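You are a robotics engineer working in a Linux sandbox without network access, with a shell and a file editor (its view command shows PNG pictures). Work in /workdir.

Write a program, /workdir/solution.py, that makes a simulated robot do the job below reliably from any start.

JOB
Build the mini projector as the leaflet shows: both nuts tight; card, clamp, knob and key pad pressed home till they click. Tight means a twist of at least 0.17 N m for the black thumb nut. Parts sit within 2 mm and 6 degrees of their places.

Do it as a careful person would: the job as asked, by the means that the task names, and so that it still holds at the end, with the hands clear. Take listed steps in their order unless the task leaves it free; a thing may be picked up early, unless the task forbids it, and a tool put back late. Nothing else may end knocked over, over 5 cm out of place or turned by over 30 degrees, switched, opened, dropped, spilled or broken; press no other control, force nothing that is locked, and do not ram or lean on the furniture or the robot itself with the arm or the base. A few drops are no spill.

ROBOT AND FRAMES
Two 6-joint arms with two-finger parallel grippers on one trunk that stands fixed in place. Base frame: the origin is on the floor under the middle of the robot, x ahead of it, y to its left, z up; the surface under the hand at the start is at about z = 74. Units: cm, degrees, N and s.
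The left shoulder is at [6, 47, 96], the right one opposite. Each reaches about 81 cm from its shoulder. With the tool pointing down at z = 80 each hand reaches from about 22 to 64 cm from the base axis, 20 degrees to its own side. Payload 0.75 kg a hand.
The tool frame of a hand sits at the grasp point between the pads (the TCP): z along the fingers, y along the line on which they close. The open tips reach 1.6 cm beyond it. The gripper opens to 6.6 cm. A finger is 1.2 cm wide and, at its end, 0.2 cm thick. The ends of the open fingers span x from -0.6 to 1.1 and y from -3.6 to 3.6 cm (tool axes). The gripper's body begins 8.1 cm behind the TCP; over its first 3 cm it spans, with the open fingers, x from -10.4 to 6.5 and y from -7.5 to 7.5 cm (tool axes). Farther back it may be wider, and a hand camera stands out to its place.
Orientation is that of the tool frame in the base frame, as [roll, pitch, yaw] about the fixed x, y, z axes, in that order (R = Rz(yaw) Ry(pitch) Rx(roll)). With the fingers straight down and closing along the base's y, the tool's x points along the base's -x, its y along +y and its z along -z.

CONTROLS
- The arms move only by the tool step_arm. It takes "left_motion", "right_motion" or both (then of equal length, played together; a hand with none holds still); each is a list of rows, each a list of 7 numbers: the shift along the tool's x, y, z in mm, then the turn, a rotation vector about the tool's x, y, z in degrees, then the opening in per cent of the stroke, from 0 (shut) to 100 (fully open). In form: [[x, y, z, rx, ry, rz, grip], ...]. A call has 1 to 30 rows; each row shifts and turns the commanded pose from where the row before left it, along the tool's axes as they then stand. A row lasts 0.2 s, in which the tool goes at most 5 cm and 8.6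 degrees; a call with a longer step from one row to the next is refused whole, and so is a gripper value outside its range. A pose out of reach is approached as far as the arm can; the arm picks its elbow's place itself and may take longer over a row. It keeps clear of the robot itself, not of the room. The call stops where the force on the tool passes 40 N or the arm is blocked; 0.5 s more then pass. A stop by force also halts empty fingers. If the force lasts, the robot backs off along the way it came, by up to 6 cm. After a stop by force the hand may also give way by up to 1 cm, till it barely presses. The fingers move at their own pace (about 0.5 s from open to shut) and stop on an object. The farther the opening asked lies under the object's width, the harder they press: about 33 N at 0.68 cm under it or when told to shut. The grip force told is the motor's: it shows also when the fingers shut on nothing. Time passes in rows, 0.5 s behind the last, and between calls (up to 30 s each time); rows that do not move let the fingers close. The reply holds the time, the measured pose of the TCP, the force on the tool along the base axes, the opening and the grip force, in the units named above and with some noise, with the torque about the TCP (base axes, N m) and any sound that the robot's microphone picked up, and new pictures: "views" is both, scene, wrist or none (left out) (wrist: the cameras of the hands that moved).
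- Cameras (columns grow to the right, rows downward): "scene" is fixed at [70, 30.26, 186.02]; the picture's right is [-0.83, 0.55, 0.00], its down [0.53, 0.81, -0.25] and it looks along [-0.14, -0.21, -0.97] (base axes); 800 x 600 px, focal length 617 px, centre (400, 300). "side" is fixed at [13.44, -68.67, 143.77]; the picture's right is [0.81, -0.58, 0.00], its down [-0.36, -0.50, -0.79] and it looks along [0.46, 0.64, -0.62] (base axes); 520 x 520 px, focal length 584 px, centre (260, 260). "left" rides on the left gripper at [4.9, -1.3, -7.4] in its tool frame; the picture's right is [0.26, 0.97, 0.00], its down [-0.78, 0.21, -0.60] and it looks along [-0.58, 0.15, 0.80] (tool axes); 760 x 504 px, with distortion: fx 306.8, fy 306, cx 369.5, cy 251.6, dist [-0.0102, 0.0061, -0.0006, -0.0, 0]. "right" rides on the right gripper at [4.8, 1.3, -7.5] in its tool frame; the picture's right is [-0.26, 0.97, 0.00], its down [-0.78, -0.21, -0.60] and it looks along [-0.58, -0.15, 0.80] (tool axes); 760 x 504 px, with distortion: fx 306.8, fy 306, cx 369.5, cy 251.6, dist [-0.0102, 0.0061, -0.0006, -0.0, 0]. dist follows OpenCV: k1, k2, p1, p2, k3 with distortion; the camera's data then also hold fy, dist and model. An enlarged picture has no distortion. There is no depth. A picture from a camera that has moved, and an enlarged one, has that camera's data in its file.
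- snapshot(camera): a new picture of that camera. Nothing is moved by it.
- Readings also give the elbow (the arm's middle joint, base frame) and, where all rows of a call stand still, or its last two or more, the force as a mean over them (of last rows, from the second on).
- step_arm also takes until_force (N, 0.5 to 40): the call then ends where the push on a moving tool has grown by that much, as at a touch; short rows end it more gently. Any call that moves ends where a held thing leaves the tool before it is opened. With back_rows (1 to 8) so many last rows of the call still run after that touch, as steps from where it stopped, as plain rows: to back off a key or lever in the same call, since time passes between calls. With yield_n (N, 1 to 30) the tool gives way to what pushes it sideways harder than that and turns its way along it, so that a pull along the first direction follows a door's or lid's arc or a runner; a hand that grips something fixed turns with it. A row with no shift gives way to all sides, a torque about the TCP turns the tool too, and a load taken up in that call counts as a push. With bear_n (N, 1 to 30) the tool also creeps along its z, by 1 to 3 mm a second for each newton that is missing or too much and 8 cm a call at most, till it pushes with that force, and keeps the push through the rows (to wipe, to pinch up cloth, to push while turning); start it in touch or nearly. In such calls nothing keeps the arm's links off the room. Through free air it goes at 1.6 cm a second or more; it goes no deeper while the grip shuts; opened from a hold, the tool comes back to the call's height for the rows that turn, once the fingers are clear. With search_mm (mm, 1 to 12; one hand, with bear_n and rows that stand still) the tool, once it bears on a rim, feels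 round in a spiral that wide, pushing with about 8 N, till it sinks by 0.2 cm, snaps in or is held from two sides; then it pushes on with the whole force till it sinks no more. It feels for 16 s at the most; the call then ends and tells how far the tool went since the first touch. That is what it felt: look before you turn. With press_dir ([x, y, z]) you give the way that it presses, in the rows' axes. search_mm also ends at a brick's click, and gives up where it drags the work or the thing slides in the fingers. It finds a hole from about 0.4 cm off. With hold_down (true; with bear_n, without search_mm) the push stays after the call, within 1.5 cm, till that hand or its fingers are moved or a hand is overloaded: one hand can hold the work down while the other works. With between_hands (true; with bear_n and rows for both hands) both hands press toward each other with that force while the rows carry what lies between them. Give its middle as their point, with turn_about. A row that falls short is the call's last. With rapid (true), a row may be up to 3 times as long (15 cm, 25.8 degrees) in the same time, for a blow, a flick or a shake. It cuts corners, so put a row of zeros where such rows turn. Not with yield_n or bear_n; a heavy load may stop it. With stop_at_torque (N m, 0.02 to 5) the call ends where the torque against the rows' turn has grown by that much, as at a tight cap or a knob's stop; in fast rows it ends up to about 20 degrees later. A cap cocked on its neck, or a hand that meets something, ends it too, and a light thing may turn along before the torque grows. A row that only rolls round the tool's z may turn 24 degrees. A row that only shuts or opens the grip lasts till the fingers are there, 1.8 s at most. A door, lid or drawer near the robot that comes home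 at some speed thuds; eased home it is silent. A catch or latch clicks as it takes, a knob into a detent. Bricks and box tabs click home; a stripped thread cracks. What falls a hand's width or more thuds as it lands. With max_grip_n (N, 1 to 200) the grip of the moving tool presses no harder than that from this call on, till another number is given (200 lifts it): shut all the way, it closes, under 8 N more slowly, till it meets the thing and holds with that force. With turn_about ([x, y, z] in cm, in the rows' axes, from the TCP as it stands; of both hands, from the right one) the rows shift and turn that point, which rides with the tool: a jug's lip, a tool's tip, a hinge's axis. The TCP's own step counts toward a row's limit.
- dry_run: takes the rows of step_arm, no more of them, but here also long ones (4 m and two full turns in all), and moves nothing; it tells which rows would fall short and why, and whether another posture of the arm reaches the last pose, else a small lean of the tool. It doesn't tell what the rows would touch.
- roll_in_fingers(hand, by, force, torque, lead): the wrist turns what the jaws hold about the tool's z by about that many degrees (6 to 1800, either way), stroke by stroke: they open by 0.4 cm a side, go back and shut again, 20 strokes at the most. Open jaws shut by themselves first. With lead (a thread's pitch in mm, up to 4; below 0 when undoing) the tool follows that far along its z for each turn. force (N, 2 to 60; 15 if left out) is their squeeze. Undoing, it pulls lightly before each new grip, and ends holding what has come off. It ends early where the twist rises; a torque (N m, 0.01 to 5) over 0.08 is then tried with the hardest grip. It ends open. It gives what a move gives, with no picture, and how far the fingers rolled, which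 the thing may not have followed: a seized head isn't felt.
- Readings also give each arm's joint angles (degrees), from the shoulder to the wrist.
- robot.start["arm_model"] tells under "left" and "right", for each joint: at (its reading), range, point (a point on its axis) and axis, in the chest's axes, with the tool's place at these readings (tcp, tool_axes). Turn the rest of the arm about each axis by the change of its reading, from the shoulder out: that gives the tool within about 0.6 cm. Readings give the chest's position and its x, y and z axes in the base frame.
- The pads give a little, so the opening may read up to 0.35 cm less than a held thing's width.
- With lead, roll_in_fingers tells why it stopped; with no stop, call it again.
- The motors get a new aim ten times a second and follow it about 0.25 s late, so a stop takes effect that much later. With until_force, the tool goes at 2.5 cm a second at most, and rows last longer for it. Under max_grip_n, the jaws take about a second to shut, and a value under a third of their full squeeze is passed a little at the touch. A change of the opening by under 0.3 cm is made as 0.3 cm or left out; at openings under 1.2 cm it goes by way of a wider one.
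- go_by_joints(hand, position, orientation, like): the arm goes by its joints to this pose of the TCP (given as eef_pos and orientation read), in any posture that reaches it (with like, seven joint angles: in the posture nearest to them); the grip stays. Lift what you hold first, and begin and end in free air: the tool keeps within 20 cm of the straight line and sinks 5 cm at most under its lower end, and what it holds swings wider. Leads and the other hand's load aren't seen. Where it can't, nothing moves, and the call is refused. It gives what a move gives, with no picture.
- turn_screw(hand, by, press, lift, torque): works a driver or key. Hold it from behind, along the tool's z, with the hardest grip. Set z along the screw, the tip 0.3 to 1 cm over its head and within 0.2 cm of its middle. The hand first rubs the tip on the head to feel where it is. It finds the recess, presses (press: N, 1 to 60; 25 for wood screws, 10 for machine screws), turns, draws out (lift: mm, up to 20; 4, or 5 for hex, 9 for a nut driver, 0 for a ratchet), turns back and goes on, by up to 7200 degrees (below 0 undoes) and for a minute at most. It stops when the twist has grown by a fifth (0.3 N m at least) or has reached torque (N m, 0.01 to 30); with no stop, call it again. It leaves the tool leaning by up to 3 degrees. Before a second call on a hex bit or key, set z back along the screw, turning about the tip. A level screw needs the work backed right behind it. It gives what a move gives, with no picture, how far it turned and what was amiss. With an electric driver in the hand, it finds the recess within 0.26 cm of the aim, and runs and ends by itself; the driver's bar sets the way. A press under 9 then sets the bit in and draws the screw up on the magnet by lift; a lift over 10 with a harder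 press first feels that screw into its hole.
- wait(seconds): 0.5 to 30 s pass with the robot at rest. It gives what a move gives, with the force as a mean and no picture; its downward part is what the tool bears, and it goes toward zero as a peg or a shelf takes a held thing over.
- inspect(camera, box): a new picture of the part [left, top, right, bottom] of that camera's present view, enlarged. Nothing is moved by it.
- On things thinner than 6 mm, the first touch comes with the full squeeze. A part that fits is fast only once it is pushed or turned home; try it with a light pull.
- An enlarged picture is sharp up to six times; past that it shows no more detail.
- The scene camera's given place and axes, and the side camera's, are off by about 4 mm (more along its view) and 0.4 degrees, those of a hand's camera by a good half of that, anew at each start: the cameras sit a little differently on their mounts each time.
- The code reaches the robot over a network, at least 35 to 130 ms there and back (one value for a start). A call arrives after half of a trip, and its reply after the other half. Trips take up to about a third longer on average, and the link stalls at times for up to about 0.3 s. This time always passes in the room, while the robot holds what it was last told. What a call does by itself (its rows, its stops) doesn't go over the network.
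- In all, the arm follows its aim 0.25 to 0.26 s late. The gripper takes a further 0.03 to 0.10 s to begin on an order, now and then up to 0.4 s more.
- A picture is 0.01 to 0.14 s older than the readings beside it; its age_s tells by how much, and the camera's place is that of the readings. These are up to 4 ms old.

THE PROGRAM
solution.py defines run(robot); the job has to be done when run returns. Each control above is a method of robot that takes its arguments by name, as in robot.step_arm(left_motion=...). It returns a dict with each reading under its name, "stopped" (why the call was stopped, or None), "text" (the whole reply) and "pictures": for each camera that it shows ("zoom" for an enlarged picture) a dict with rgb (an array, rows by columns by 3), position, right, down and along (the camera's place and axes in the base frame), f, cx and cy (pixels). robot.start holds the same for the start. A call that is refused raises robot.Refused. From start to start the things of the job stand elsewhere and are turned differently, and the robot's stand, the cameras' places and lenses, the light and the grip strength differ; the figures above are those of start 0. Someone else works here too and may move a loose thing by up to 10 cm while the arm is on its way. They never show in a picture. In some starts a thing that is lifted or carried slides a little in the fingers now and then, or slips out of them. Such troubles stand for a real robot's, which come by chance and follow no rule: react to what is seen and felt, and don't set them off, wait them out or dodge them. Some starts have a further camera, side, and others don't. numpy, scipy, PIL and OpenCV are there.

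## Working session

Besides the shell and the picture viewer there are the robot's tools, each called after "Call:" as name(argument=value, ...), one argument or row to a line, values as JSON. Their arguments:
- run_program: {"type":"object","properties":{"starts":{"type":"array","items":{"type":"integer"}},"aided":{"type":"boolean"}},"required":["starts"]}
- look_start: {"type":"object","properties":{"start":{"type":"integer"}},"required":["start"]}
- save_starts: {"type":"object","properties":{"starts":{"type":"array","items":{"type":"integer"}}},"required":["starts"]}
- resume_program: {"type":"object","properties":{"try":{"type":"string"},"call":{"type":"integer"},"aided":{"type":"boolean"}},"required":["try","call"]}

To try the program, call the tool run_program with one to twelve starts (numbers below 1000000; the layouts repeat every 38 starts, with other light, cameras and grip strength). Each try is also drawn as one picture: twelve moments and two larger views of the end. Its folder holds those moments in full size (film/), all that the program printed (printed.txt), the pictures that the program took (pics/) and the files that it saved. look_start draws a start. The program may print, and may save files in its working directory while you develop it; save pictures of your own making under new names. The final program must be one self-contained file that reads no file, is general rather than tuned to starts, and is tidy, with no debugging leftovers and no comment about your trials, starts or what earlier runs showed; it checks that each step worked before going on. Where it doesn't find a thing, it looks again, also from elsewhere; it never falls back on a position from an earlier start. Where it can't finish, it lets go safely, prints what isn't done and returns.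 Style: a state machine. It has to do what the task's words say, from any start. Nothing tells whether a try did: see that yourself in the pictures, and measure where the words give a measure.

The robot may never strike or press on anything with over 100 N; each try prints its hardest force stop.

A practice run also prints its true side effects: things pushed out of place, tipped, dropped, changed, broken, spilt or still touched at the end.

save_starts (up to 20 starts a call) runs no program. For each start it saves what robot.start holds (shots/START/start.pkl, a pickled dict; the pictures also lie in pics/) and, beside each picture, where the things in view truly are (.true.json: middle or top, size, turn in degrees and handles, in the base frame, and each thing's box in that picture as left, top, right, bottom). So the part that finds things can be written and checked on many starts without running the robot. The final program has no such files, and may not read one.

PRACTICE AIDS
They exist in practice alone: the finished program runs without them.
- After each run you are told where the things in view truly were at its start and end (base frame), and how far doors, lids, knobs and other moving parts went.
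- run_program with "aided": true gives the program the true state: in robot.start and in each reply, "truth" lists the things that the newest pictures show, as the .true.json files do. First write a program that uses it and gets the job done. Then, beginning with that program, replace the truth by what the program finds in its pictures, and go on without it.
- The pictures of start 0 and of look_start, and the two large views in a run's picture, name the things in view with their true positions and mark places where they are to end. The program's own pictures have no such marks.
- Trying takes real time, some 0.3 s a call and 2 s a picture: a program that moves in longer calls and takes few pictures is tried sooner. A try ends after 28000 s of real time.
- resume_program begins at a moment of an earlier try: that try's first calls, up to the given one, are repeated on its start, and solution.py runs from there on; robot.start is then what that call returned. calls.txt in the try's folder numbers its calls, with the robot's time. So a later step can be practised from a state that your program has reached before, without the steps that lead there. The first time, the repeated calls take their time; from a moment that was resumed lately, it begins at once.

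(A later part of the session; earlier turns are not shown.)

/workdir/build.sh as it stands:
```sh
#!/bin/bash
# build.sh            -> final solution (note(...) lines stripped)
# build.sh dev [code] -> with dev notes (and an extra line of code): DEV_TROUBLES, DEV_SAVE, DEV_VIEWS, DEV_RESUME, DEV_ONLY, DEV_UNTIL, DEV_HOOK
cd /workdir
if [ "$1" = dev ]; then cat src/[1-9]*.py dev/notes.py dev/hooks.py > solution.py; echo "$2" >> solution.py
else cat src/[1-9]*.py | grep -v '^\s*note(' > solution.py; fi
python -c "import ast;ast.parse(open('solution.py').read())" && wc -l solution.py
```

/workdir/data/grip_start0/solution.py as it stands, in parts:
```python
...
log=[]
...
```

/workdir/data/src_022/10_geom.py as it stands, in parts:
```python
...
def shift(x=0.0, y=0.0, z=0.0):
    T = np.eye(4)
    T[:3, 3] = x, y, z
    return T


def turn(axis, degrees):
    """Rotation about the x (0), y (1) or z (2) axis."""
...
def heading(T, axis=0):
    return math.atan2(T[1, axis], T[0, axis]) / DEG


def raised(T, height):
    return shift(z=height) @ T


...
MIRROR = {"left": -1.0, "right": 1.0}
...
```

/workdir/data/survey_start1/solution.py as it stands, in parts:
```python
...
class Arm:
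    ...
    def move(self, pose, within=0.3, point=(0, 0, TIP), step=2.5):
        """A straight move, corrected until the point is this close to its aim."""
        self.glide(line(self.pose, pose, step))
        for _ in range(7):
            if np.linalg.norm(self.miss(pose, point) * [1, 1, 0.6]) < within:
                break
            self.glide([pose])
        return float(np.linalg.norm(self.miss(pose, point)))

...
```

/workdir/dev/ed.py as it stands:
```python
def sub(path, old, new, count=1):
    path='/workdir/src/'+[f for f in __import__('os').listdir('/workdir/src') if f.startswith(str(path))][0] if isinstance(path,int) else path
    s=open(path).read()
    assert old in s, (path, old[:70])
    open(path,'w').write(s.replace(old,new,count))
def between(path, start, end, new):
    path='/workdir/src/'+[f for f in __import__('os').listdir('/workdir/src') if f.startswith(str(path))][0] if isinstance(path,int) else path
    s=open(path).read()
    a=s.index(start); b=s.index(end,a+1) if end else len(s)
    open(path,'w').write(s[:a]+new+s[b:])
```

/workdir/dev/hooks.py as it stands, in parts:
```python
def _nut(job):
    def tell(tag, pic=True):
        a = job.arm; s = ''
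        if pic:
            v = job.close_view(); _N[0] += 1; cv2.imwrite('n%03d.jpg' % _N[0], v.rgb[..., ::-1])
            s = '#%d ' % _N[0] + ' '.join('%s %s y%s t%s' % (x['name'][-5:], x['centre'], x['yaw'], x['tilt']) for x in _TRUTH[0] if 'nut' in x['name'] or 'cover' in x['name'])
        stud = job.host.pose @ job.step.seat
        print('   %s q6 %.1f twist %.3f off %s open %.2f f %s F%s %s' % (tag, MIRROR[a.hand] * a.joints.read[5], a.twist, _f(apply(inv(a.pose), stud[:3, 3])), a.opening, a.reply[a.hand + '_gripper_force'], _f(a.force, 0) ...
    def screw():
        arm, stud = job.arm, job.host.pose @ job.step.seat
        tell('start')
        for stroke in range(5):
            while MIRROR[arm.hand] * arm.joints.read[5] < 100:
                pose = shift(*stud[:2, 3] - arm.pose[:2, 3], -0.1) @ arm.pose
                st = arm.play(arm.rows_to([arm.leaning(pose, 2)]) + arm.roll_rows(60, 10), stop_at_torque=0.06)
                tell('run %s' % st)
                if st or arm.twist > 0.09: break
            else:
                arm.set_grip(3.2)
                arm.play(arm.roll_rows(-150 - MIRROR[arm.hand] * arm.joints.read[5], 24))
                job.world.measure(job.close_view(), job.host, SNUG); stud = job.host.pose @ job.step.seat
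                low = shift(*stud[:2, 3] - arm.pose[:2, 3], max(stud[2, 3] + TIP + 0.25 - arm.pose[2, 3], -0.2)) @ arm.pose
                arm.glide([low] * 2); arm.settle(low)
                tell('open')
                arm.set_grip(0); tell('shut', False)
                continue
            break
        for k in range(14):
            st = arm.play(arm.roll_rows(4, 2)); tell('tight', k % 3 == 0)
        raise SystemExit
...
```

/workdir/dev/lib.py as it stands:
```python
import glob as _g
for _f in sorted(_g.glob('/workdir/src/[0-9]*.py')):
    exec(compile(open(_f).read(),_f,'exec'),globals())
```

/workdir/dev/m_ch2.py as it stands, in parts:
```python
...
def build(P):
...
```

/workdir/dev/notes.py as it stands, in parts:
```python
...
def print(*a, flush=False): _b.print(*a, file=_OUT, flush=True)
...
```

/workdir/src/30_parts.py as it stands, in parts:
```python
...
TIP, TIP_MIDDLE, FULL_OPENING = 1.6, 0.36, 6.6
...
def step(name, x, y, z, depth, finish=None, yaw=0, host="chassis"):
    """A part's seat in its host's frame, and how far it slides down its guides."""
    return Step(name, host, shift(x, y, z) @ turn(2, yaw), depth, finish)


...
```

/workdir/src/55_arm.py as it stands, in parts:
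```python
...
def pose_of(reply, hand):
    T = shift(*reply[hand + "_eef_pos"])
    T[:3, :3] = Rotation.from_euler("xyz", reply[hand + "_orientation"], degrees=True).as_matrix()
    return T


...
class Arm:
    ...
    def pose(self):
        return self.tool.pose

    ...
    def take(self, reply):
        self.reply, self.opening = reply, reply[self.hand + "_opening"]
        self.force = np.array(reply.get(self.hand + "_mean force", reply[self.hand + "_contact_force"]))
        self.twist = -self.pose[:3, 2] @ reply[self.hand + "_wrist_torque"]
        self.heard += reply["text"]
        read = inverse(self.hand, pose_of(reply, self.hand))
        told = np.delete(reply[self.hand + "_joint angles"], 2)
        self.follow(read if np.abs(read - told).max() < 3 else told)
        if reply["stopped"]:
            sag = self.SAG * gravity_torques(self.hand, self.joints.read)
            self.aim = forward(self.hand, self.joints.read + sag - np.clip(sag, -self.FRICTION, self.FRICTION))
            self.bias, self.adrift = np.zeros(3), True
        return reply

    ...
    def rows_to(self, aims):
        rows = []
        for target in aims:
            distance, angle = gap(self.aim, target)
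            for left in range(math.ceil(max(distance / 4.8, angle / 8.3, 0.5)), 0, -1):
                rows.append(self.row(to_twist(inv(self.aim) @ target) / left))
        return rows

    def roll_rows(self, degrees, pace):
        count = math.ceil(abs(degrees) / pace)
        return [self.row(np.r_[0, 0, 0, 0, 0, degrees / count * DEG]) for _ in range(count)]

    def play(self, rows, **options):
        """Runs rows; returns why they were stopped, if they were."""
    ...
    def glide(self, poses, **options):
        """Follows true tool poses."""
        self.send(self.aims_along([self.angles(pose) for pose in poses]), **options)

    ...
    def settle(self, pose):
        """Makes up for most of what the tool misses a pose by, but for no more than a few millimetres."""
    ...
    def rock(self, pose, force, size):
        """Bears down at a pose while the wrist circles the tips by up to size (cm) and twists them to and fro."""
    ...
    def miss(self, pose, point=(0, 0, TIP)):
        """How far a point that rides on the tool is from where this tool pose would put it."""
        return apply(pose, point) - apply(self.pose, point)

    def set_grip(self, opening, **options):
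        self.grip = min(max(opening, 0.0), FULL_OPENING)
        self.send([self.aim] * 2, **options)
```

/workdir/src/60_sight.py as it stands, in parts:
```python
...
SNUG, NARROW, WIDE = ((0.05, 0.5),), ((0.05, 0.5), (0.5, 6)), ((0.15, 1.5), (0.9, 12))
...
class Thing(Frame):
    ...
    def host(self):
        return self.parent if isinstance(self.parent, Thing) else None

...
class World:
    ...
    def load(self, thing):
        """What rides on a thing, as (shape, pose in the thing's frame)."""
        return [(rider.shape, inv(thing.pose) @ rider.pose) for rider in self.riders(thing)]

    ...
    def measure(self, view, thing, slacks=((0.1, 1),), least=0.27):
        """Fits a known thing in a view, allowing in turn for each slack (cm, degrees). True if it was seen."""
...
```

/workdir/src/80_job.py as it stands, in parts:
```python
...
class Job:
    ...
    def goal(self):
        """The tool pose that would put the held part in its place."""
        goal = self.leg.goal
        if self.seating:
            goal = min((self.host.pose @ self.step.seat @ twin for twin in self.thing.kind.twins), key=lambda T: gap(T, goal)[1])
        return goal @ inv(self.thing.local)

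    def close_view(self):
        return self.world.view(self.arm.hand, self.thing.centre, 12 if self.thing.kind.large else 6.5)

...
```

```bash
cd /workdir; cat runs/024_start0/log.txt | cut -c1-230
```

```text
RESUMED t=652 cpu=0 c425
CHOOSE t=652 cpu=0 c425
   plan nut right w2.2 lean0->(33,-0)0
APPROACH t=652 cpu=0 c425
   see #1 nut 0.43 d=[-1.0 -0.8 0.2] [-0.2 0.1 6.3] err [2 2 0]
GRASP t=660 cpu=1 c429
   servo [-0.0 -0.4 -0.4]
   see #2 nut 0.48 d=[-0.1 0.1 0.6] [-0.1 0.1 0.2] err [2 3 1]
   servo [-0.5 0.2 -0.3] [0.1 -0.0 -0.1]
   grip 2.09 of 2.20 f=32.8
LIFT t=667 cpu=1 c434
CARRY t=669 cpu=1 c435
   see #3 nut 0.47 d=[0.3 0.3 -0.6] [-6.0 0.0 0.3] err [1 3 -2]
   see #4 projector 0.58 d=[-0.1 -0.8 -1.1] [0.3 -0.2 0.3] 
INSERT t=672 cpu=1 c437
   servo [-0.5 -1.2 -2.7]
   see #5 nut 0.41 d=[-0.0 -0.0 -0.1] [-1.6 -1.2 -0.1] err [1 3 -1]
   see #6 projector 0.56 d=[0.0 0.1 -0.6] [0.2 -0.3 0.1] 
   servo [1.2 -0.8 -0.7] [0.3 -0.3 0.1] [0.4 -0.2 -0.9]
   DOWN h 0.39 of 0.80 xy[0.4 -0.3] F[-1 -0 5] 
SCREW t=677 cpu=1 c442
   start q6 -2.5 twist -0.004 off [0.03 -0.09 2.52] open 2.05 f 32.3 F[-1 -0 5] #7 cover [37.9, 7.9, 79.0] y-150.0 t0 b nut [33.2, -0.5, 81.2] y66.0 t0
   run None q6 57.3 twist 0.026 off [-0.18 -0.22 2.41] open 2.09 f 31.9 F[-1 -0 7] #8 cover [37.9, 7.9, 79.0] y-150.0 t0 b nut [33.2, -0.5, 81.2] y8.0 t0
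   run None q6 117.0 twist 0.030 off [-0.36 -0.14 2.37] open 2.05 f 32.3 F[1 2 5] #9 cover [37.9, 7.9, 79.0] y-150.0 t0 b nut [33.2, -0.5, 81.2] y-52.0 t0
   see #10 projector 0.47 d=[0.1 -0.1 -1.1] [-0.3 -0.1 -0.1] 
   open q6 -149.3 twist 0.021 off [0.03 0.23 1.81] open 3.15 f 0.2 F[-3 -2 0] #11 cover [37.9, 7.9, 79.0] y-150.0 t0 b nut [33.2, -0.5, 81.2] y-52.0 t0
   shut q6 -149.3 twist 0.080 off [0.03 0.20 1.81] open 2.05 f 32.7 F[-2 -3 0] 
   run None q6 -89.7 twist 0.007 off [0.21 0.16 1.75] open 2.05 f 33.0 F[2 2 10] #12 cover [37.9, 7.9, 79.0] y-150.0 t0 b nut [33.2, -0.5, 81.1] y-111.0 t0
   run None q6 -30.3 twist 0.064 off [0.25 -0.03 1.67] open 2.01 f 32.3 F[2 3 3] #13 cover [37.9, 7.9, 79.0] y-150.0 t0 b nut [33.2, -0.5, 81.1] y-169.0 t0
   run None q6 29.2 twist 0.145 off [0.16 -0.16 1.63] open 2.05 f 33.0 F[3 3 2] #14 cover [37.9, 7.9, 79.1] y-151.0 t0 b nut [33.2, -0.5, 81.1] y133.0 t0
   tight q6 33.3 twist 0.070 off [0.14 -0.17 1.62] open 2.05 f 33.4 F[1 2 8] #15 cover [37.9, 7.9, 79.0] y-151.0 t0 b nut [33.2, -0.5, 81.1] y129.0 t0
   tight q6 37.1 twist 0.129 off [0.14 -0.18 1.62] open 2.05 f 33.3 F[2 3 9] 
   tight q6 41.1 twist 0.123 off [0.13 -0.18 1.62] open 2.05 f 33.1 F[2 3 8] 
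   tight q6 45.2 twist 0.082 off [0.11 -0.18 1.62] open 2.05 f 32.8 F[1 1 5] #16 cover [37.9, 7.9, 79.0] y-151.0 t0 b nut [33.2, -0.5, 81.1] y117.0 t0
   tight q6 49.3 twist 0.049 off [0.10 -0.19 1.62] open 2.05 f 32.8 F[1 1 7] 
   tight q6 53.2 twist 0.067 off [0.09 -0.19 1.62] open 2.05 f 33.7 F[3 3 10] 
   tight q6 57.5 twist 0.055 off [0.06 -0.19 1.62] open 2.05 f 32.8 F[2 1 5] #17 cover [37.9, 7.9, 79.0] y-151.0 t0 b nut [33.2, -0.5, 81.1] y104.0 t0
   tight q6 61.3 twist 0.054 off [0.06 -0.19 1.61] open 2.05 f 33.3 F[2 1 8] 
   tight q6 65.4 twist 0.050 off [0.04 -0.19 1.61] open 2.05 f 32.9 F[1 1 8] 
   tight q6 69.2 twist 0.055 off [0.03 -0.19 1.60] open 2.05 f 33.1 F[1 2 9] #18 cover [37.9, 7.9, 79.0] y-151.0 t0 b nut [33.2, -0.5, 81.1] y92.0 t0
   tight q6 73.3 twist 0.065 off [0.02 -0.19 1.60] open 2.05 f 32.5 F[1 2 8] 
   tight q6 77.0 twist 0.106 off [0.01 -0.19 1.60] open 2.05 f 33.2 F[2 0 8] 
   tight q6 81.2 twist 0.093 off [-0.01 -0.19 1.60] open 2.05 f 33.3 F[2 0 9] #19 cover [37.9, 7.9, 79.0] y-151.0 t0 b nut [33.2, -0.5, 81.1] y80.0 t0
   tight q6 85.3 twist 0.098 off [-0.02 -0.18 1.60] open 2.05 f 33.4 F[0 1 7] 
dev stop
```

```bash
cd /workdir/dev; export OMP_NUM_THREADS=1 OPENBLAS_NUM_THREADS=1; python3 - <<'EOF'
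from lag import *
L=pickle.load(open('../runs/024_start0/log.pkl','rb'))
print(L[-1][3]['text'])
print([round(float(-pose_of(r,'right')[:3,2]@r['right_wrist_torque']),3) for c,n,k,r in L[-22:]])
from ed import *
sub(55,"self.twist = -self.pose[:3, 2] @ reply","self.twist = -pose_of(reply, self.hand)[:3, 2] @ reply")
sub('hooks.py',"arm.roll_rows(60, 10), stop_at_torque=0.06","arm.roll_rows(130, 10), stop_at_torque=0.1")
sub('hooks.py',"if st or arm.twist > 0.09: break","if st: break")
sub('hooks.py',"< 100:","< 30:")
sub('hooks.py',"range(5)","range(7)")
sub('hooks.py',"arm.roll_rows(4, 2))","arm.roll_rows(4, 2) + arm.rows_to([arm.aim] * 2))")
EOF
cd ..; ./build.sh dev "DEV_TROUBLES=16; DEV_RESUME='023_start0/s425.pkl'; DEV_HOOK=_nut"
```

```text
clock: 710.0
left_eef_pos: [13.66, 71.92, 106.2]
left_orientation: [179.3, 1.0, -111.5]
left_contact_force: [0.0, 0.2, -0.8]
left_wrist_torque: [0.0, 0.04, -0.03]
left_opening: 5.32
left_gripper_force: 0.1
left_joint angles: [-72.4, -19.3, 0.0, 109.5, -0.6, 88.8, -4.0]
left_elbow: [4.67, 42.9, 126.31]
right_eef_pos: [33.45, -0.67, 81.39]
right_orientation: [175.1, 0.9, 154.4]
right_contact_force: [0.0, 0.7, 7.3]
right_wrist_torque: [-0.15, -0.05, 0.09]
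right_opening: 2.05
right_gripper_force: 33.4
right_joint angles: [59.5, 43.2, 0.0, 71.5, -0.5, 60.4, 85.2]
right_elbow: [18.6, -25.59, 113.8]
right joints allow a turn about the tool's z of: [90.0, -260.0]
chest position: [-0.01, 0.01, 96.0]
chest axes: [[1.0, 0.0, 0.0001], [0.0, 1.0, 0.0], [-0.0001, 0.0, 1.0]]
[0.023, -0.039, 0.041, 0.019, 0.077, 0.015, 0.058, 0.152, 0.074, 0.141, 0.137, 0.079, 0.055, 0.075, 0.049, 0.056, 0.052, 0.061, 0.068, 0.109, 0.097, 0.101]
2435 solution.py
```

Call:
resume_program(
  try="023_start0",
  call=425,
  aided=true,
)

```text
start 0: the program ran to its end; ended at 711 s after 48 calls; force stops 0; side effects: pj nut0 is still touched; picture: runs/025_start0/film.png
truly, at the start (base frame, cm): projector chassis middle [43.1, 10.3, 77.5], turned -88.0 degrees; finned lamp block middle [39.1, 45.8, 76.2], turned 37.0 degrees; reflector funnel middle [41.0, 38.9, 76.2], turned 87.0 degrees; grooved lens plate middle [53.0, 46.0, 76.8], turned -90.0 degrees; orange heat filter middle [53.0, 38.0, 76.8], turned -90.0 degrees; blue picture panel middle [53.0, 50.0, 76.8], turned -90.0 degrees; grooved lens plate middle [53.0, 34.0, 76.8], turned -90.0 degrees; green framed mirror middle [53.0, 42.0, 76.8], turned -90.0 degrees; cooling fan middle [68.6, 35.2, 76.0], turned -115.0 degrees; green main board middle [56.5, 22.0, 75.0], turned -63.0 degrees; speaker middle [61.6, 50.3, 75.1], turned 159.0 degrees; projector lens middle [31.6, -11.0, 75.8], turned -60.0 degrees; white projector cover middle [65.0, -24.5, 77.4], turned 35.0 degrees; red driver card middle [28.4, 28.3, 75.8], turned -84.0 degrees; yellow lens clamp middle [38.2, -22.7, 74.6], turned 59.0 degrees; black thumb nut middle [27.4, -19.7, 74.6],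 turned 54.0 degrees
truly, at the end (base frame, cm): projector chassis middle [37.9, 8.0, 77.5], turned -151.0 degrees; projector lens middle [30.5, 9.2, 77.4], turned -151.0 degrees; white projector cover middle [37.9, 7.9, 79.0], turned -151.0 degrees; black thumb nut middle [33.1, -0.4, 81.1], turned -176.0 degrees; black thumb nut middle [28.3, 20.0, 74.6], turned 93.0 degrees; teal focus knob middle [40.8, -33.0, 74.7], turned 40.0 degrees; grey key pad middle [52.3, -5.1, 74.7], turned 92.0 degrees; pink lens cradle middle [41.0, -6.0, 75.0], turned -90.0 degrees; pink card stand middle [28.4, 28.3, 74.6], turned -84.0 degrees; projector leaflet middle [74.4, 10.1, 87.3], turned -91.0 degrees
```

```bash
cd /workdir; grep -A60 SCREW runs/025_start0/log.txt | cut -c1-230
```

```text
SCREW t=677 cpu=1 c442
   start q6 -2.7 twist -0.026 off [-0.03 -0.09 2.52] open 2.05 f 31.6 F[-1 -1 4] #7 cover [37.9, 7.9, 79.0] y-150.0 t0 b nut [33.2, -0.5, 81.2] y66.0 t0 b nut [28.3, 20.0, 74.6] y93.0 t0
   run None q6 126.2 twist 0.073 off [-0.40 -0.09 2.40] open 2.05 f 31.1 F[2 2 3] #8 cover [37.9, 7.9, 79.0] y-150.0 t0 b nut [33.2, -0.5, 81.2] y-61.0 t0 b nut [28.3, 20.0, 74.6] y93.0 t0
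   see #9 projector 0.47 d=[0.6 -0.5 -0.9] [-0.4 -0.3 -0.3] 
   open q6 -149.2 twist -0.009 off [-0.06 0.39 1.88] open 3.23 f 0.1 F[-1 -2 0] #10 cover [37.9, 7.9, 79.0] y-150.0 t0 b nut [33.2, -0.5, 81.2] y-61.0 t0 b nut [28.3, 20.0, 74.6] y93.0 t0
   shut q6 -149.2 twist -0.075 off [-0.07 0.31 1.86] open 2.09 f 32.9 F[-2 -4 1] 
   TEXT c453 stopped in row 10 (right hand): the torque grew by the amount asked; the commanded pose is now the measured one
   run stopped in row 10 (right hand): the torque grew by the amount asked; the commanded pose is now the measured one q6 -80.1 twist -0.063 off [0.16 0.11 1.80] open 2.05 f 32.6 F[1 1 -1] #11 cover [37.9, 7.9, 79.0] y-151.0 t0 b 
   tight q6 -77.0 twist 0.061 off [0.16 0.09 1.80] open 2.05 f 32.6 F[-0 -0 -2] #12 cover [37.9, 7.9, 79.0] y-151.0 t0 b nut [33.1, -0.5, 81.1] y-129.0 t0 b nut [28.3, 20.0, 74.6] y93.0 t0
   tight q6 -73.1 twist 0.062 off [0.17 0.08 1.80] open 2.05 f 33.3 F[-0 -0 -1] 
   tight q6 -69.2 twist 0.092 off [0.17 0.05 1.80] open 2.05 f 33.0 F[-0 -1 -1] 
   tight q6 -64.8 twist 0.040 off [0.17 0.04 1.80] open 2.05 f 32.8 F[-0 -0 -1] #13 cover [37.9, 7.9, 79.0] y-151.0 t0 b nut [33.1, -0.5, 81.1] y-141.0 t0 b nut [28.3, 20.0, 74.6] y93.0 t0
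   tight q6 -61.2 twist 0.052 off [0.18 0.02 1.80] open 2.05 f 32.9 F[-0 -0 -1] 
   tight q6 -57.3 twist 0.044 off [0.18 0.00 1.80] open 2.05 f 32.9 F[-0 -0 -1] 
   tight q6 -53.4 twist 0.033 off [0.18 -0.02 1.80] open 2.05 f 33.0 F[-0 -1 -1] #14 cover [37.9, 7.9, 79.0] y-151.0 t0 b nut [33.1, -0.5, 81.1] y-152.0 t0 b nut [28.3, 20.0, 74.6] y93.0 t0
   tight q6 -49.2 twist 0.010 off [0.16 -0.05 1.81] open 2.05 f 32.7 F[-0 -1 -1] 
   tight q6 -45.1 twist 0.063 off [0.15 -0.06 1.79] open 2.05 f 33.0 F[-0 -1 5] 
   tight q6 -40.9 twist 0.049 off [0.14 -0.08 1.79] open 2.01 f 33.4 F[-0 -1 4] #15 cover [37.9, 7.9, 79.0] y-151.0 t0 b nut [33.1, -0.4, 81.1] y-162.0 t0 b nut [28.3, 20.0, 74.6] y93.0 t0
   tight q6 -36.9 twist 0.033 off [0.13 -0.10 1.78] open 2.01 f 32.9 F[-0 -1 4] 
   tight q6 -33.2 twist 0.009 off [0.12 -0.13 1.77] open 2.01 f 32.9 F[-1 -1 -3] 
   tight q6 -29.2 twist 0.058 off [0.11 -0.14 1.77] open 2.01 f 32.5 F[-0 -0 -1] #16 cover [37.9, 7.9, 79.0] y-151.0 t0 b nut [33.1, -0.4, 81.1] y-172.0 t0 b nut [28.3, 20.0, 74.6] y93.0 t0
   tight q6 -25.3 twist 0.066 off [0.10 -0.16 1.77] open 2.01 f 33.2 F[-1 -0 -0] 
dev stop
```

```bash
cd /workdir/dev; python3 - <<'EOF'
from ed import *
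sub('hooks.py',"arm.roll_rows(130, 10), stop_at_torque=0.1","arm.roll_rows(100, 10), stop_at_torque=0.22")
sub('hooks.py',"< 30:","< 60:")
sub('hooks.py',"if 'nut' in x['name'] or 'cover' in x['name'])","if 'nut' in x['name'] and x['centre'][2] > 78 or 'cover' in x['name'])")
sub('hooks.py',"tell('run %s' % st)","tell('run %s' % (st or '')[-70:-40])")
sub('hooks.py',"range(7)","range(5)")
sub('hooks.py',"range(14)","range(10)")
EOF
cd ..; ./build.sh dev "DEV_TROUBLES=16; DEV_RESUME='023_start0/s425.pkl'; DEV_HOOK=_nut"
```

```text
2435 solution.py
```

Call:
resume_program(
  try="023_start0",
  call=425,
  aided=true,
)

```text
start 0: the program ran to its end; ended at 768 s after 93 calls; force stops 0; side effects: pj nut0 is still touched; picture: runs/026_start0/film.png
truly, at the start (base frame, cm): projector chassis middle [43.1, 10.3, 77.5], turned -88.0 degrees; finned lamp block middle [39.1, 45.8, 76.2], turned 37.0 degrees; reflector funnel middle [41.0, 38.9, 76.2], turned 87.0 degrees; grooved lens plate middle [53.0, 46.0, 76.8], turned -90.0 degrees; orange heat filter middle [53.0, 38.0, 76.8], turned -90.0 degrees; blue picture panel middle [53.0, 50.0, 76.8], turned -90.0 degrees; grooved lens plate middle [53.0, 34.0, 76.8], turned -90.0 degrees; green framed mirror middle [53.0, 42.0, 76.8], turned -90.0 degrees; cooling fan middle [68.6, 35.2, 76.0], turned -115.0 degrees; green main board middle [56.5, 22.0, 75.0], turned -63.0 degrees; speaker middle [61.6, 50.3, 75.1], turned 159.0 degrees; projector lens middle [31.6, -11.0, 75.8], turned -60.0 degrees; white projector cover middle [65.0, -24.5, 77.4], turned 35.0 degrees; red driver card middle [28.4, 28.3, 75.8], turned -84.0 degrees; yellow lens clamp middle [38.2, -22.7, 74.6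], turned 59.0 degrees; black thumb nut middle [27.4, -19.7, 74.6], turned 54.0 degrees
truly, at the end (base frame, cm): projector chassis middle [37.8, 7.8, 77.5], turned -151.0 degrees; projector lens middle [30.4, 9.0, 77.4], turned -150.0 degrees; white projector cover middle [37.7, 7.8, 79.0], turned -150.0 degrees; black thumb nut middle [33.0, -0.6, 80.9], turned -39.0 degrees; black thumb nut middle [28.3, 20.0, 74.6], turned 93.0 degrees; teal focus knob middle [40.8, -33.0, 74.7], turned 40.0 degrees; grey key pad middle [52.3, -5.1, 74.7], turned 92.0 degrees; pink lens cradle middle [41.0, -6.0, 75.0], turned -90.0 degrees; pink card stand middle [28.4, 28.3, 74.6], turned -84.0 degrees; projector leaflet middle [74.4, 10.1, 87.3], turned -91.0 degrees
```

```bash
cd /workdir; grep -A60 SCREW runs/026_start0/log.txt | cut -c1-200
```

```text
SCREW t=677 cpu=1 c442
   start q6 -3.1 twist -0.039 off [0.09 -0.08 2.59] open 2.01 f 32.2 F[0 -1 4] #7 cover [37.9, 7.9, 79.0] y-150.0 t0 b nut [33.2, -0.5, 81.3] y71.0 t6
   run  q6 95.8 twist 0.029 off [-0.17 -0.21 2.56] open 2.01 f 32.7 F[-0 -1 9] #8 cover [37.9, 7.9, 79.0] y-150.0 t0 b nut [33.2, -0.5, 81.3] y-27.0 t6
   see #9 projector 0.49 d=[0.6 0.0 -1.1] [-0.3 -0.2 -0.3] 
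   open q6 -149.7 twist 0.003 off [0.02 0.25 1.83] open 3.23 f 0.1 F[-2 -2 -0] #10 cover [37.9, 7.9, 79.0] y-150.0 t0 b nut [33.2, -0.5, 81.2] y-27.0 t0
   shut q6 -149.9 twist -0.047 off [0.00 0.22 1.82] open 2.05 f 33.0 F[-2 -3 0] 
   run  q6 -51.2 twist 0.035 off [0.24 0.03 1.70] open 2.05 f 33.7 F[2 3 3] #11 cover [37.9, 7.9, 79.0] y-150.0 t0 b nut [33.2, -0.5, 81.2] y-122.0 t0
   run  q6 47.6 twist 0.060 off [0.01 -0.17 1.61] open 2.01 f 32.3 F[2 2 7] #12 cover [37.9, 7.9, 79.0] y-151.0 t0 b nut [33.2, -0.5, 81.1] y143.0 t0
   run  q6 146.6 twist 0.062 off [-0.22 0.02 1.52] open 2.01 f 32.9 F[1 2 4] #13 cover [37.9, 7.9, 79.0] y-151.0 t0 b nut [33.2, -0.5, 81.1] y45.0 t0
   servo [1.4 -0.3 0.1]
   see #14 projector 0.45 d=[-0.8 1.5 -1.2] [-0.0 -0.1 -0.2] 
   open q6 -148.2 twist 0.012 off [-0.13 0.16 1.88] open 3.23 f 0.0 F[1 1 -2] #15 cover [37.9, 8.0, 79.0] y-151.0 t0 b nut [33.2, -0.5, 81.1] y114.0 t0
   shut q6 -148.2 twist -0.005 off [-0.10 0.14 1.92] open 2.09 f 32.8 F[0 0 -1] 
   run  q6 -48.5 twist 0.071 off [0.14 -0.01 1.74] open 2.09 f 32.7 F[-0 0 4] #16 cover [37.9, 8.0, 79.0] y-151.0 t0 b nut [33.1, -0.5, 81.1] y13.0 t0
   run  q6 50.8 twist 0.068 off [-0.08 -0.15 1.64] open 2.09 f 33.2 F[1 2 4] #17 cover [37.9, 8.0, 79.0] y-151.0 t0 b nut [33.1, -0.5, 81.1] y-87.0 t0
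   run  q6 150.0 twist 0.086 off [-0.22 0.07 1.53] open 2.05 f 32.7 F[2 1 4] #18 cover [37.9, 8.0, 79.0] y-151.0 t0 b nut [33.1, -0.5, 81.0] y173.0 t0
   servo [-0.2 0.2 -0.4]
   see #19 projector 0.46 d=[-0.7 1.1 -1.0] [-0.1 0.2 -0.3] 
   open q6 -148.6 twist 0.024 off [-0.10 0.08 1.79] open 3.15 f 0.0 F[0 -0 -2] #20 cover [37.8, 8.0, 79.0] y-151.0 t0 b nut [33.1, -0.5, 81.1] y-153.0 t0
   shut q6 -148.6 twist 0.014 off [-0.09 0.12 1.81] open 2.09 f 32.9 F[0 -0 -0] 
   run  q6 -49.1 twist 0.079 off [0.10 0.01 1.67] open 2.09 f 32.8 F[-1 -0 6] #21 cover [37.8, 8.0, 79.0] y-151.0 t0 b nut [33.1, -0.5, 81.0] y107.0 t0
   run  q6 50.4 twist 0.117 off [-0.02 -0.16 1.65] open 2.09 f 32.8 F[-1 -0 9] #22 cover [37.9, 7.9, 79.0] y-151.0 t0 b nut [33.1, -0.5, 81.0] y11.0 t0
   run  q6 149.7 twist 0.090 off [-0.11 0.04 1.56] open 2.05 f 33.1 F[1 -0 4] #23 cover [37.9, 7.9, 79.0] y-151.0 t0 b nut [33.1, -0.5, 81.0] y-87.0 t0
   servo [-0.2 1.0 0.6]
   see #24 projector 0.47 d=[-0.7 0.8 -1.1] [-0.1 0.2 -0.3] 
   open q6 -148.1 twist 0.090 off [-0.14 0.12 1.90] open 3.27 f 0.0 F[1 1 -2] #25 cover [37.8, 8.0, 79.0] y-151.0 t0 b nut [33.1, -0.5, 81.0] y-67.0 t0
   shut q6 -148.1 twist 0.055 off [-0.13 0.14 1.92] open 2.13 f 32.5 F[1 1 -0] 
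   run  q6 -48.7 twist 0.078 off [0.04 -0.02 1.75] open 2.09 f 32.8 F[0 -1 9] #26 cover [37.8, 8.0, 79.0] y-151.0 t0 b nut [33.1, -0.4, 81.0] y-170.0 t0
   run  q6 50.7 twist 0.121 off [0.06 -0.09 1.68] open 2.05 f 32.7 F[1 0 6] #27 cover [37.9, 7.9, 79.1] y-151.0 t0 b nut [33.1, -0.5, 80.9] y82.0 t0
   run  q6 150.4 twist 0.064 off [-0.05 0.06 1.56] open 2.05 f 33.0 F[0 -1 5] #28 cover [37.9, 8.0, 79.0] y-151.0 t0 b nut [33.1, -0.4, 80.9] y-19.0 t0
   servo [-0.4 0.6 -0.6]
   see #29 projector 0.49 d=[-1.2 0.5 -1.0] [-0.1 0.1 -0.4] 
   open q6 -147.7 twist 0.037 off [-0.07 0.01 1.78] open 3.23 f 0.1 F[2 3 -2] #30 cover [37.8, 8.0, 79.0] y-151.0 t0 b nut [33.1, -0.4, 80.9] y-1.0 t0
   shut q6 -147.7 twist 0.033 off [-0.04 0.07 1.79] open 2.13 f 32.7 F[2 3 -0] 
   tight q6 -144.3 twist 0.064 off [-0.03 0.04 1.80] open 2.13 f 33.5 F[3 4 0] #31 cover [37.8, 7.9, 79.0] y-151.0 t0 b nut [33.1, -0.5, 80.9] y-3.0 t0
   tight q6 -140.5 twist 0.086 off [-0.03 0.02 1.80] open 2.13 f 32.9 F[4 4 0] 
   tight q6 -135.9 twist 0.054 off [-0.02 0.02 1.79] open 2.13 f 33.1 F[3 4 0] 
   tight q6 -132.2 twist 0.108 off [-0.01 0.01 1.79] open 2.13 f 32.6 F[4 4 -0] #32 cover [37.8, 7.9, 79.0] y-150.0 t0 b nut [33.1, -0.5, 80.9] y-15.0 t0
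   tight q6 -128.0 twist 0.050 off [-0.00 0.00 1.79] open 2.13 f 33.4 F[3 4 -0] 
   tight q6 -123.8 twist 0.071 off [0.00 -0.02 1.79] open 2.13 f 33.0 F[3 4 -0] 
   tight q6 -120.5 twist 0.040 off [-0.01 -0.05 1.80] open 2.13 f 32.9 F[3 2 -0] #33 cover [37.8, 7.8, 79.0] y-150.0 t0 b nut [33.1, -0.6, 80.9] y-27.0 t0
   tight q6 -116.1 twist 0.071 off [-0.01 -0.06 1.80] open 2.13 f 32.9 F[2 3 -0] 
   tight q6 -112.3 twist 0.071 off [0.03 -0.08 1.80] open 2.13 f 33.4 F[2 2 -0] 
   tight q6 -107.9 twist 0.029 off [0.02 -0.09 1.79] open 2.13 f 32.5 F[1 2 -0] #34 cover [37.7, 7.8, 79.0] y-150.0 t0 b nut [33.0, -0.6, 80.9] y-39.0 t0
dev stop
```

```bash
cd /workdir/dev; python3 - <<'EOF'
from ed import *
between('hooks.py',"    def screw():","    job.screw = screw",'''    def screw():
        arm, stud = job.arm, job.host.pose @ job.step.seat
        tell('start')
        for k in range(5):
            r = arm.take(job.robot.roll_in_fingers(hand=arm.hand, by=720, force=15, torque=0.25, lead=1.0))
            tell('rolled t=%.0f' % r['clock'])
        raise SystemExit
''')
EOF
cd ..; ./build.sh dev "DEV_TROUBLES=16; DEV_RESUME='023_start0/s425.pkl'; DEV_HOOK=_nut"
```

```text
2420 solution.py
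```

Call:
resume_program(
  try="023_start0",
  call=425,
  aided=true,
)

```text
start 0: the program ran to its end; ended at 765 s after 28 calls; force stops 0; side effects: pj nut0 is still touched; picture: runs/027_start0/film.png
truly, at the start (base frame, cm): projector chassis middle [43.1, 10.3, 77.5], turned -88.0 degrees; finned lamp block middle [39.1, 45.8, 76.2], turned 37.0 degrees; reflector funnel middle [41.0, 38.9, 76.2], turned 87.0 degrees; grooved lens plate middle [53.0, 46.0, 76.8], turned -90.0 degrees; orange heat filter middle [53.0, 38.0, 76.8], turned -90.0 degrees; blue picture panel middle [53.0, 50.0, 76.8], turned -90.0 degrees; grooved lens plate middle [53.0, 34.0, 76.8], turned -90.0 degrees; green framed mirror middle [53.0, 42.0, 76.8], turned -90.0 degrees; cooling fan middle [68.6, 35.2, 76.0], turned -115.0 degrees; green main board middle [56.5, 22.0, 75.0], turned -63.0 degrees; speaker middle [61.6, 50.3, 75.1], turned 159.0 degrees; projector lens middle [31.6, -11.0, 75.8], turned -60.0 degrees; white projector cover middle [65.0, -24.5, 77.4], turned 35.0 degrees; red driver card middle [28.4, 28.3, 75.8], turned -84.0 degrees; yellow lens clamp middle [38.2, -22.7, 74.6], turned 59.0 degrees; black thumb nut middle [27.4, -19.7, 74.6], turned 54.0 degrees
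truly, at the end (base frame, cm): projector chassis middle [38.0, 8.0, 77.5], turned -151.0 degrees; projector lens middle [30.6, 9.2, 77.4], turned -150.0 degrees; white projector cover middle [37.9, 7.9, 79.0], turned -150.0 degrees; black thumb nut middle [33.2, -0.5, 81.0], turned -131.0 degrees; black thumb nut middle [28.3, 20.0, 74.6], turned 93.0 degrees; teal focus knob middle [40.8, -33.0, 74.7], turned 40.0 degrees; grey key pad middle [52.3, -5.1, 74.7], turned 92.0 degrees; pink lens cradle middle [41.0, -6.0, 75.0], turned -90.0 degrees; pink card stand middle [28.4, 28.3, 74.6], turned -84.0 degrees; projector leaflet middle [74.4, 10.1, 87.3], turned -91.0 degrees
```

```bash
cd /workdir; grep -A60 SCREW runs/027_start0/log.txt | cut -c1-300
```

```text
SCREW t=677 cpu=1 c442
   start q6 -2.9 twist -0.028 off [-0.00 -0.11 2.94] open 2.01 f 32.2 F[1 -0 0] #7 cover [37.9, 7.9, 79.0] y-150.0 t0 b nut [33.2, -0.5, 81.6] y71.0 t6
   TEXT c444 fingers rolled: 720.0 | strokes: 6
   rolled t=725 q6 -6.4 twist 0.029 off [0.14 0.00 2.69] open 3.27 f 0.1 F[0 1 -0] #8 cover [37.9, 7.9, 79.0] y-150.0 t0 b nut [33.2, -0.5, 81.0] y79.0 t0
   TEXT c446 fingers rolled: 207.0 | strokes: 3 | stopped: the grip shut on nothing
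   rolled t=758 q6 -15.2 twist -0.033 off [0.10 0.18 3.14] open 0.00 f 26.0 F[-1 -2 1] #9 cover [37.9, 7.9, 79.0] y-150.0 t0 b nut [33.2, -0.5, 81.0] y-131.0 t0
   TEXT c448 fingers rolled: 0.0 | strokes: 0 | stopped: the jaws are shut, and hold nothing
   rolled t=760 q6 -15.2 twist 0.030 off [0.11 0.19 3.14] open 0.00 f 25.7 F[-1 -1 1] #10 cover [37.9, 7.9, 79.0] y-150.0 t0 b nut [33.2, -0.5, 81.0] y-131.0 t0
   TEXT c450 fingers rolled: 0.0 | strokes: 0 | stopped: the jaws are shut, and hold nothing
   rolled t=762 q6 -15.2 twist 0.010 off [0.11 0.19 3.14] open 0.00 f 25.7 F[-1 -1 1] #11 cover [37.9, 7.9, 79.0] y-150.0 t0 b nut [33.2, -0.5, 81.0] y-131.0 t0
   TEXT c452 fingers rolled: 0.0 | strokes: 0 | stopped: the jaws are shut, and hold nothing
   rolled t=764 q6 -15.2 twist 0.031 off [0.13 0.19 3.13] open 0.00 f 26.3 F[-1 -2 2] #12 cover [37.9, 7.9, 79.0] y-150.0 t0 b nut [33.2, -0.5, 81.0] y-131.0 t0
dev stop
```

```bash
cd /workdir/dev
python3 - <<'EOF'
from ed import *
between('hooks.py',"    def screw():","    job.screw = screw",'''    def screw():
        arm = job.arm
        tell('start')
        arm.rock(raised(job.goal(), 0.35), 2.5, 0.15); tell('rocked')
        total = 0
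        for stroke in range(8):
            arm.set_grip(3.3)
            arm.play(arm.roll_rows(-155 - MIRROR[arm.hand] * arm.joints.read[5], 24))
            job.world.measure(job.close_view(), job.host, SNUG); stud = job.host.pose @ job.step.seat
            low = shift(*stud[:3, 3]) @ turn(2, heading(arm.pose)) @ turn(0, 180) @ shift(-0.1, 0, -TIP - 0.55)
            arm.glide([low] * 2)
            if np.linalg.norm(arm.miss(low)) > 0.12: arm.settle(low)
            tell('open')
            arm.set_grip(0)
            q = arm.joints.read[5]
            st = arm.play(arm.roll_rows(300, 24 if total < 1100 else 10), stop_at_torque=0.22)
            total += abs(arm.joints.read[5] - q)
            tell('run %d %s' % (total, (st or '')[-70:-40]))
            if st: break
        for k in range(12):
            st = arm.play(arm.roll_rows(4, 2) + arm.rows_to([arm.aim] * 2)); tell('tight', k % 2 == 0)
        raise SystemExit
''')
EOF
cd ..; ./build.sh dev "DEV_TROUBLES=16; DEV_RESUME='023_start0/s425.pkl'; DEV_HOOK=_nut"
```

```text
2435 solution.py
```

Call:
resume_program(
  try="023_start0",
  call=425,
  aided=true,
)

```text
start 0: the program ran to its end; ended at 791 s after 107 calls; force stops 0; side effects: none; picture: runs/028_start0/film.png
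truly, at the start (base frame, cm): projector chassis middle [43.1, 10.3, 77.5], turned -88.0 degrees; finned lamp block middle [39.1, 45.8, 76.2], turned 37.0 degrees; reflector funnel middle [41.0, 38.9, 76.2], turned 87.0 degrees; grooved lens plate middle [53.0, 46.0, 76.8], turned -90.0 degrees; orange heat filter middle [53.0, 38.0, 76.8], turned -90.0 degrees; blue picture panel middle [53.0, 50.0, 76.8], turned -90.0 degrees; grooved lens plate middle [53.0, 34.0, 76.8], turned -90.0 degrees; green framed mirror middle [53.0, 42.0, 76.8], turned -90.0 degrees; cooling fan middle [68.6, 35.2, 76.0], turned -115.0 degrees; green main board middle [56.5, 22.0, 75.0], turned -63.0 degrees; speaker middle [61.6, 50.3, 75.1], turned 159.0 degrees; projector lens middle [31.6, -11.0, 75.8], turned -60.0 degrees; white projector cover middle [65.0, -24.5, 77.4], turned 35.0 degrees; red driver card middle [28.4, 28.3, 75.8], turned -84.0 degrees; yellow lens clamp middle [38.2, -22.7, 74.6], turned 59.0 degrees; black thumb nut middle [27.4, -19.7, 74.6], turned 54.0 degrees
truly, at the end (base frame, cm): projector chassis middle [36.5, 7.3, 77.5], turned -156.0 degrees; projector lens middle [29.3, 9.3, 77.4], turned -156.0 degrees; white projector cover middle [36.6, 7.4, 79.0], turned -156.0 degrees; black thumb nut middle [31.0, -0.6, 80.6], turned 54.0 degrees; black thumb nut middle [28.3, 20.0, 74.6], turned 93.0 degrees; teal focus knob middle [40.8, -33.0, 74.7], turned 40.0 degrees; grey key pad middle [52.3, -5.1, 74.7], turned 92.0 degrees; pink lens cradle middle [41.0, -6.0, 75.0], turned -90.0 degrees; pink card stand middle [28.4, 28.3, 74.6], turned -84.0 degrees; projector leaflet middle [74.4, 10.1, 87.3], turned -91.0 degrees
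```

```bash
cd /workdir; grep -A60 SCREW runs/028_start0/log.txt | grep -v "see #" | cut -c1-200
```

```text
SCREW t=677 cpu=1 c442
   start q6 -3.7 twist -0.006 off [-0.18 -0.15 2.42] open 2.05 f 32.5 F[-1 -2 5] #7 cover [37.9, 7.9, 79.0] y-150.0 t0 b nut [33.2, -0.5, 81.2] y75.0 t0
   rocked q6 -4.2 twist 0.036 off [-0.18 -0.14 2.41] open 2.05 f 31.6 F[-0 0 7] #8 cover [37.9, 7.9, 79.0] y-150.0 t0 b nut [33.2, -0.5, 81.2] y75.0 t0
   open q6 -151.0 twist 0.007 off [0.16 -0.02 2.14] open 3.34 f 0.1 F[-1 -3 0] #10 cover [37.8, 7.7, 79.0] y-151.0 t0 b nut [32.9, -0.6, 81.2] y77.0 t0
   run 299  q6 148.5 twist 0.056 off [0.16 0.11 2.03] open 2.05 f 32.9 F[-3 -5 5] #11 cover [37.7, 7.6, 79.0] y-151.0 t0 b nut [32.8, -0.7, 81.1] y137.0 t0
   servo [0.4 0.5 0.1]
   open q6 -154.4 twist 0.010 off [0.11 -0.04 2.08] open 3.34 f 0.1 F[2 3 -1] #13 cover [37.7, 7.6, 79.0] y-151.0 t0 b nut [32.8, -0.7, 81.1] y136.0 t0
   run 598  q6 145.2 twist 0.078 off [0.27 0.30 1.98] open 2.05 f 33.1 F[-1 -1 -0] #14 cover [37.5, 7.4, 79.0] y-152.0 t0 b nut [32.5, -0.9, 81.0] y-162.0 t0
   open q6 -153.2 twist 0.020 off [0.04 -0.14 2.28] open 3.34 f 0.1 F[0 -0 -1] #16 cover [37.5, 7.4, 79.0] y-152.0 t0 b nut [32.5, -0.9, 81.0] y-162.0 t0
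   run 898  q6 146.3 twist 0.052 off [0.08 0.10 2.34] open 2.05 f 33.2 F[-2 -1 0] #17 cover [37.3, 7.4, 79.1] y-152.0 t0 b nut [32.4, -0.9, 81.0] y-102.0 t0
   servo [-1.2 0.8 -1.3]
   open q6 -154.3 twist 0.021 off [0.20 0.02 2.17] open 3.34 f 0.0 F[1 1 2] #19 cover [37.3, 7.4, 79.0] y-152.0 t0 b nut [32.3, -0.9, 80.9] y-102.0 t0
   run 1197  q6 145.3 twist 0.031 off [0.24 0.08 2.03] open 2.05 f 32.9 F[-1 -2 6] #20 cover [37.3, 7.3, 79.0] y-152.0 t0 b nut [32.3, -1.0, 80.9] y-41.0 t0
   open q6 -154.0 twist 0.017 off [0.15 -0.11 1.94] open 3.34 f 0.1 F[-2 -3 -0] #22 cover [37.3, 7.3, 79.0] y-152.0 t0 b nut [32.3, -1.0, 80.9] y-41.0 t0
   run 1497  q6 145.5 twist 0.028 off [0.12 0.30 1.82] open 2.05 f 32.9 F[-2 -3 1] #23 cover [37.1, 7.3, 79.0] y-153.0 t0 b nut [32.1, -1.0, 80.8] y19.0 t0
   servo [-0.2 1.2 2.1]
   open q6 -153.7 twist 0.010 off [0.09 -0.20 2.12] open 3.34 f 0.1 F[1 2 -1] #25 cover [37.1, 7.3, 79.0] y-153.0 t0 b nut [32.1, -1.0, 80.8] y19.0 t0
   TRUTH c497 projector lens [29.9 8.8 77.4] -> [29.6 8.4 77.4] tilt 0 yaw -152.0
   run 1797  q6 146.3 twist 0.059 off [0.38 0.20 2.11] open 2.05 f 33.3 F[-0 1 -0] #26 cover [37.0, 7.0, 79.1] y-152.0 t0 b nut [31.9, -1.3, 80.7] y80.0 t0
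   servo [-1.2 1.5 0.3]
   open q6 -154.3 twist 0.037 off [0.22 0.00 2.10] open 3.34 f 0.1 F[2 4 -1] #28 cover [37.0, 7.0, 79.0] y-152.0 t0 b nut [31.9, -1.3, 80.7] y80.0 t0
   TRUTH c506 projector chassis [36.9 7.0 77.5] -> [36.6 6.6 77.5] tilt 0 yaw -153.0
   TRUTH c506 white projector cover [37.0 7.0 79.0] -> [36.6 6.7 79.1] tilt 0 yaw -153.0
   run 2097  q6 145.9 twist 0.054 off [0.50 0.44 2.04] open 2.05 f 32.9 F[-1 -1 0] #29 cover [36.6, 6.7, 79.1] y-153.0 t0 b nut [31.5, -1.6, 80.6] y139.0 t0
   servo [1.0 0.7 0.5]
   open q6 -154.4 twist -0.007 off [0.09 -0.11 2.12] open 3.34 f 0.1 F[2 3 -1] #31 cover [36.6, 6.7, 79.0] y-153.0 t0 b nut [31.5, -1.6, 80.6] y139.0 t0
   TEXT c513 stopped in row 10 (right hand): the torque grew by the amount asked; the commanded pose is now the measured one
   run 2182 e grew by the amount asked; th q6 -69.2 twist -0.231 off [0.15 -0.33 2.10] open 2.01 f 33.3 F[0 -1 -0] #32 cover [36.4, 6.7, 79.0] y-154.0 t0 b nut [31.2, -1.5, 80.6] y57.0 t0
   tight q6 -66.7 twist 0.314 off [0.14 -0.32 2.10] open 2.01 f 33.6 F[0 -1 2] #33 cover [36.4, 6.7, 79.0] y-154.0 t0 b nut [31.2, -1.5, 80.6] y57.0 t0
   tight q6 -62.9 twist 0.264 off [0.10 -0.36 2.09] open 2.05 f 32.7 F[-1 -3 3] 
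   tight q6 -58.5 twist 0.124 off [0.00 -0.37 2.08] open 2.05 f 33.2 F[-1 -3 4] #34 cover [36.4, 6.7, 79.0] y-154.0 t0 b nut [31.1, -1.4, 80.6] y56.0 t0
   tight q6 -54.5 twist 0.138 off [-0.12 -0.41 2.10] open 2.01 f 33.4 F[-1 -4 2] 
   tight q6 -50.8 twist 0.201 off [-0.22 -0.44 2.08] open 1.98 f 33.1 F[-1 -5 0] #35 cover [36.4, 6.8, 79.0] y-154.0 t0 b nut [31.1, -1.4, 80.6] y56.0 t0
   tight q6 -46.9 twist 0.315 off [-0.30 -0.41 2.06] open 1.98 f 32.5 F[-2 -6 6] 
   tight q6 -42.7 twist 0.147 off [-0.46 -0.42 2.05] open 1.86 f 32.9 F[-2 -6 3] #36 cover [36.4, 6.8, 79.0] y-154.0 t0 b nut [31.1, -1.4, 80.6] y56.0 t0
   TEXT c526 stopped in row 3 (right hand): the held thing left the tool; the commanded pose is now the measured one
   tight q6 -38.4 twist 0.021 off [-0.52 -0.34 2.11] open 0.00 f 22.6 F[-0 1 -1] 
   TRUTH c528 projector chassis [36.4 6.7 77.5] -> [36.5 7.3 77.5] tilt 0 yaw -156.0
   TRUTH c528 projector lens [29.2 8.5 77.4] -> [29.3 9.3 77.4] tilt 0 yaw -156.0
   TRUTH c528 white projector cover [36.4 6.8 79.0] -> [36.6 7.4 79.0] tilt 0 yaw -156.0
   tight q6 -34.8 twist 0.013 off [-0.54 -0.28 2.11] open 0.00 f 23.0 F[0 1 1] #37 cover [36.6, 7.4, 79.0] y-156.0 t0 b nut [31.0, -0.6, 80.6] y54.0 t0
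   tight q6 -30.8 twist 0.010 off [-0.68 -0.32 2.11] open 0.00 f 23.0 F[-1 -2 0] 
   tight q6 -26.6 twist -0.008 off [-0.57 -0.15 2.11] open 0.00 f 23.1 F[0 0 0] #38 cover [36.6, 7.4, 79.0] y-156.0 t0 b nut [31.0, -0.6, 80.6] y54.0 t0
   tight q6 -23.0 twist 0.069 off [-0.67 -0.16 2.12] open 0.00 f 23.1 F[0 -0 -0] 
dev stop
```

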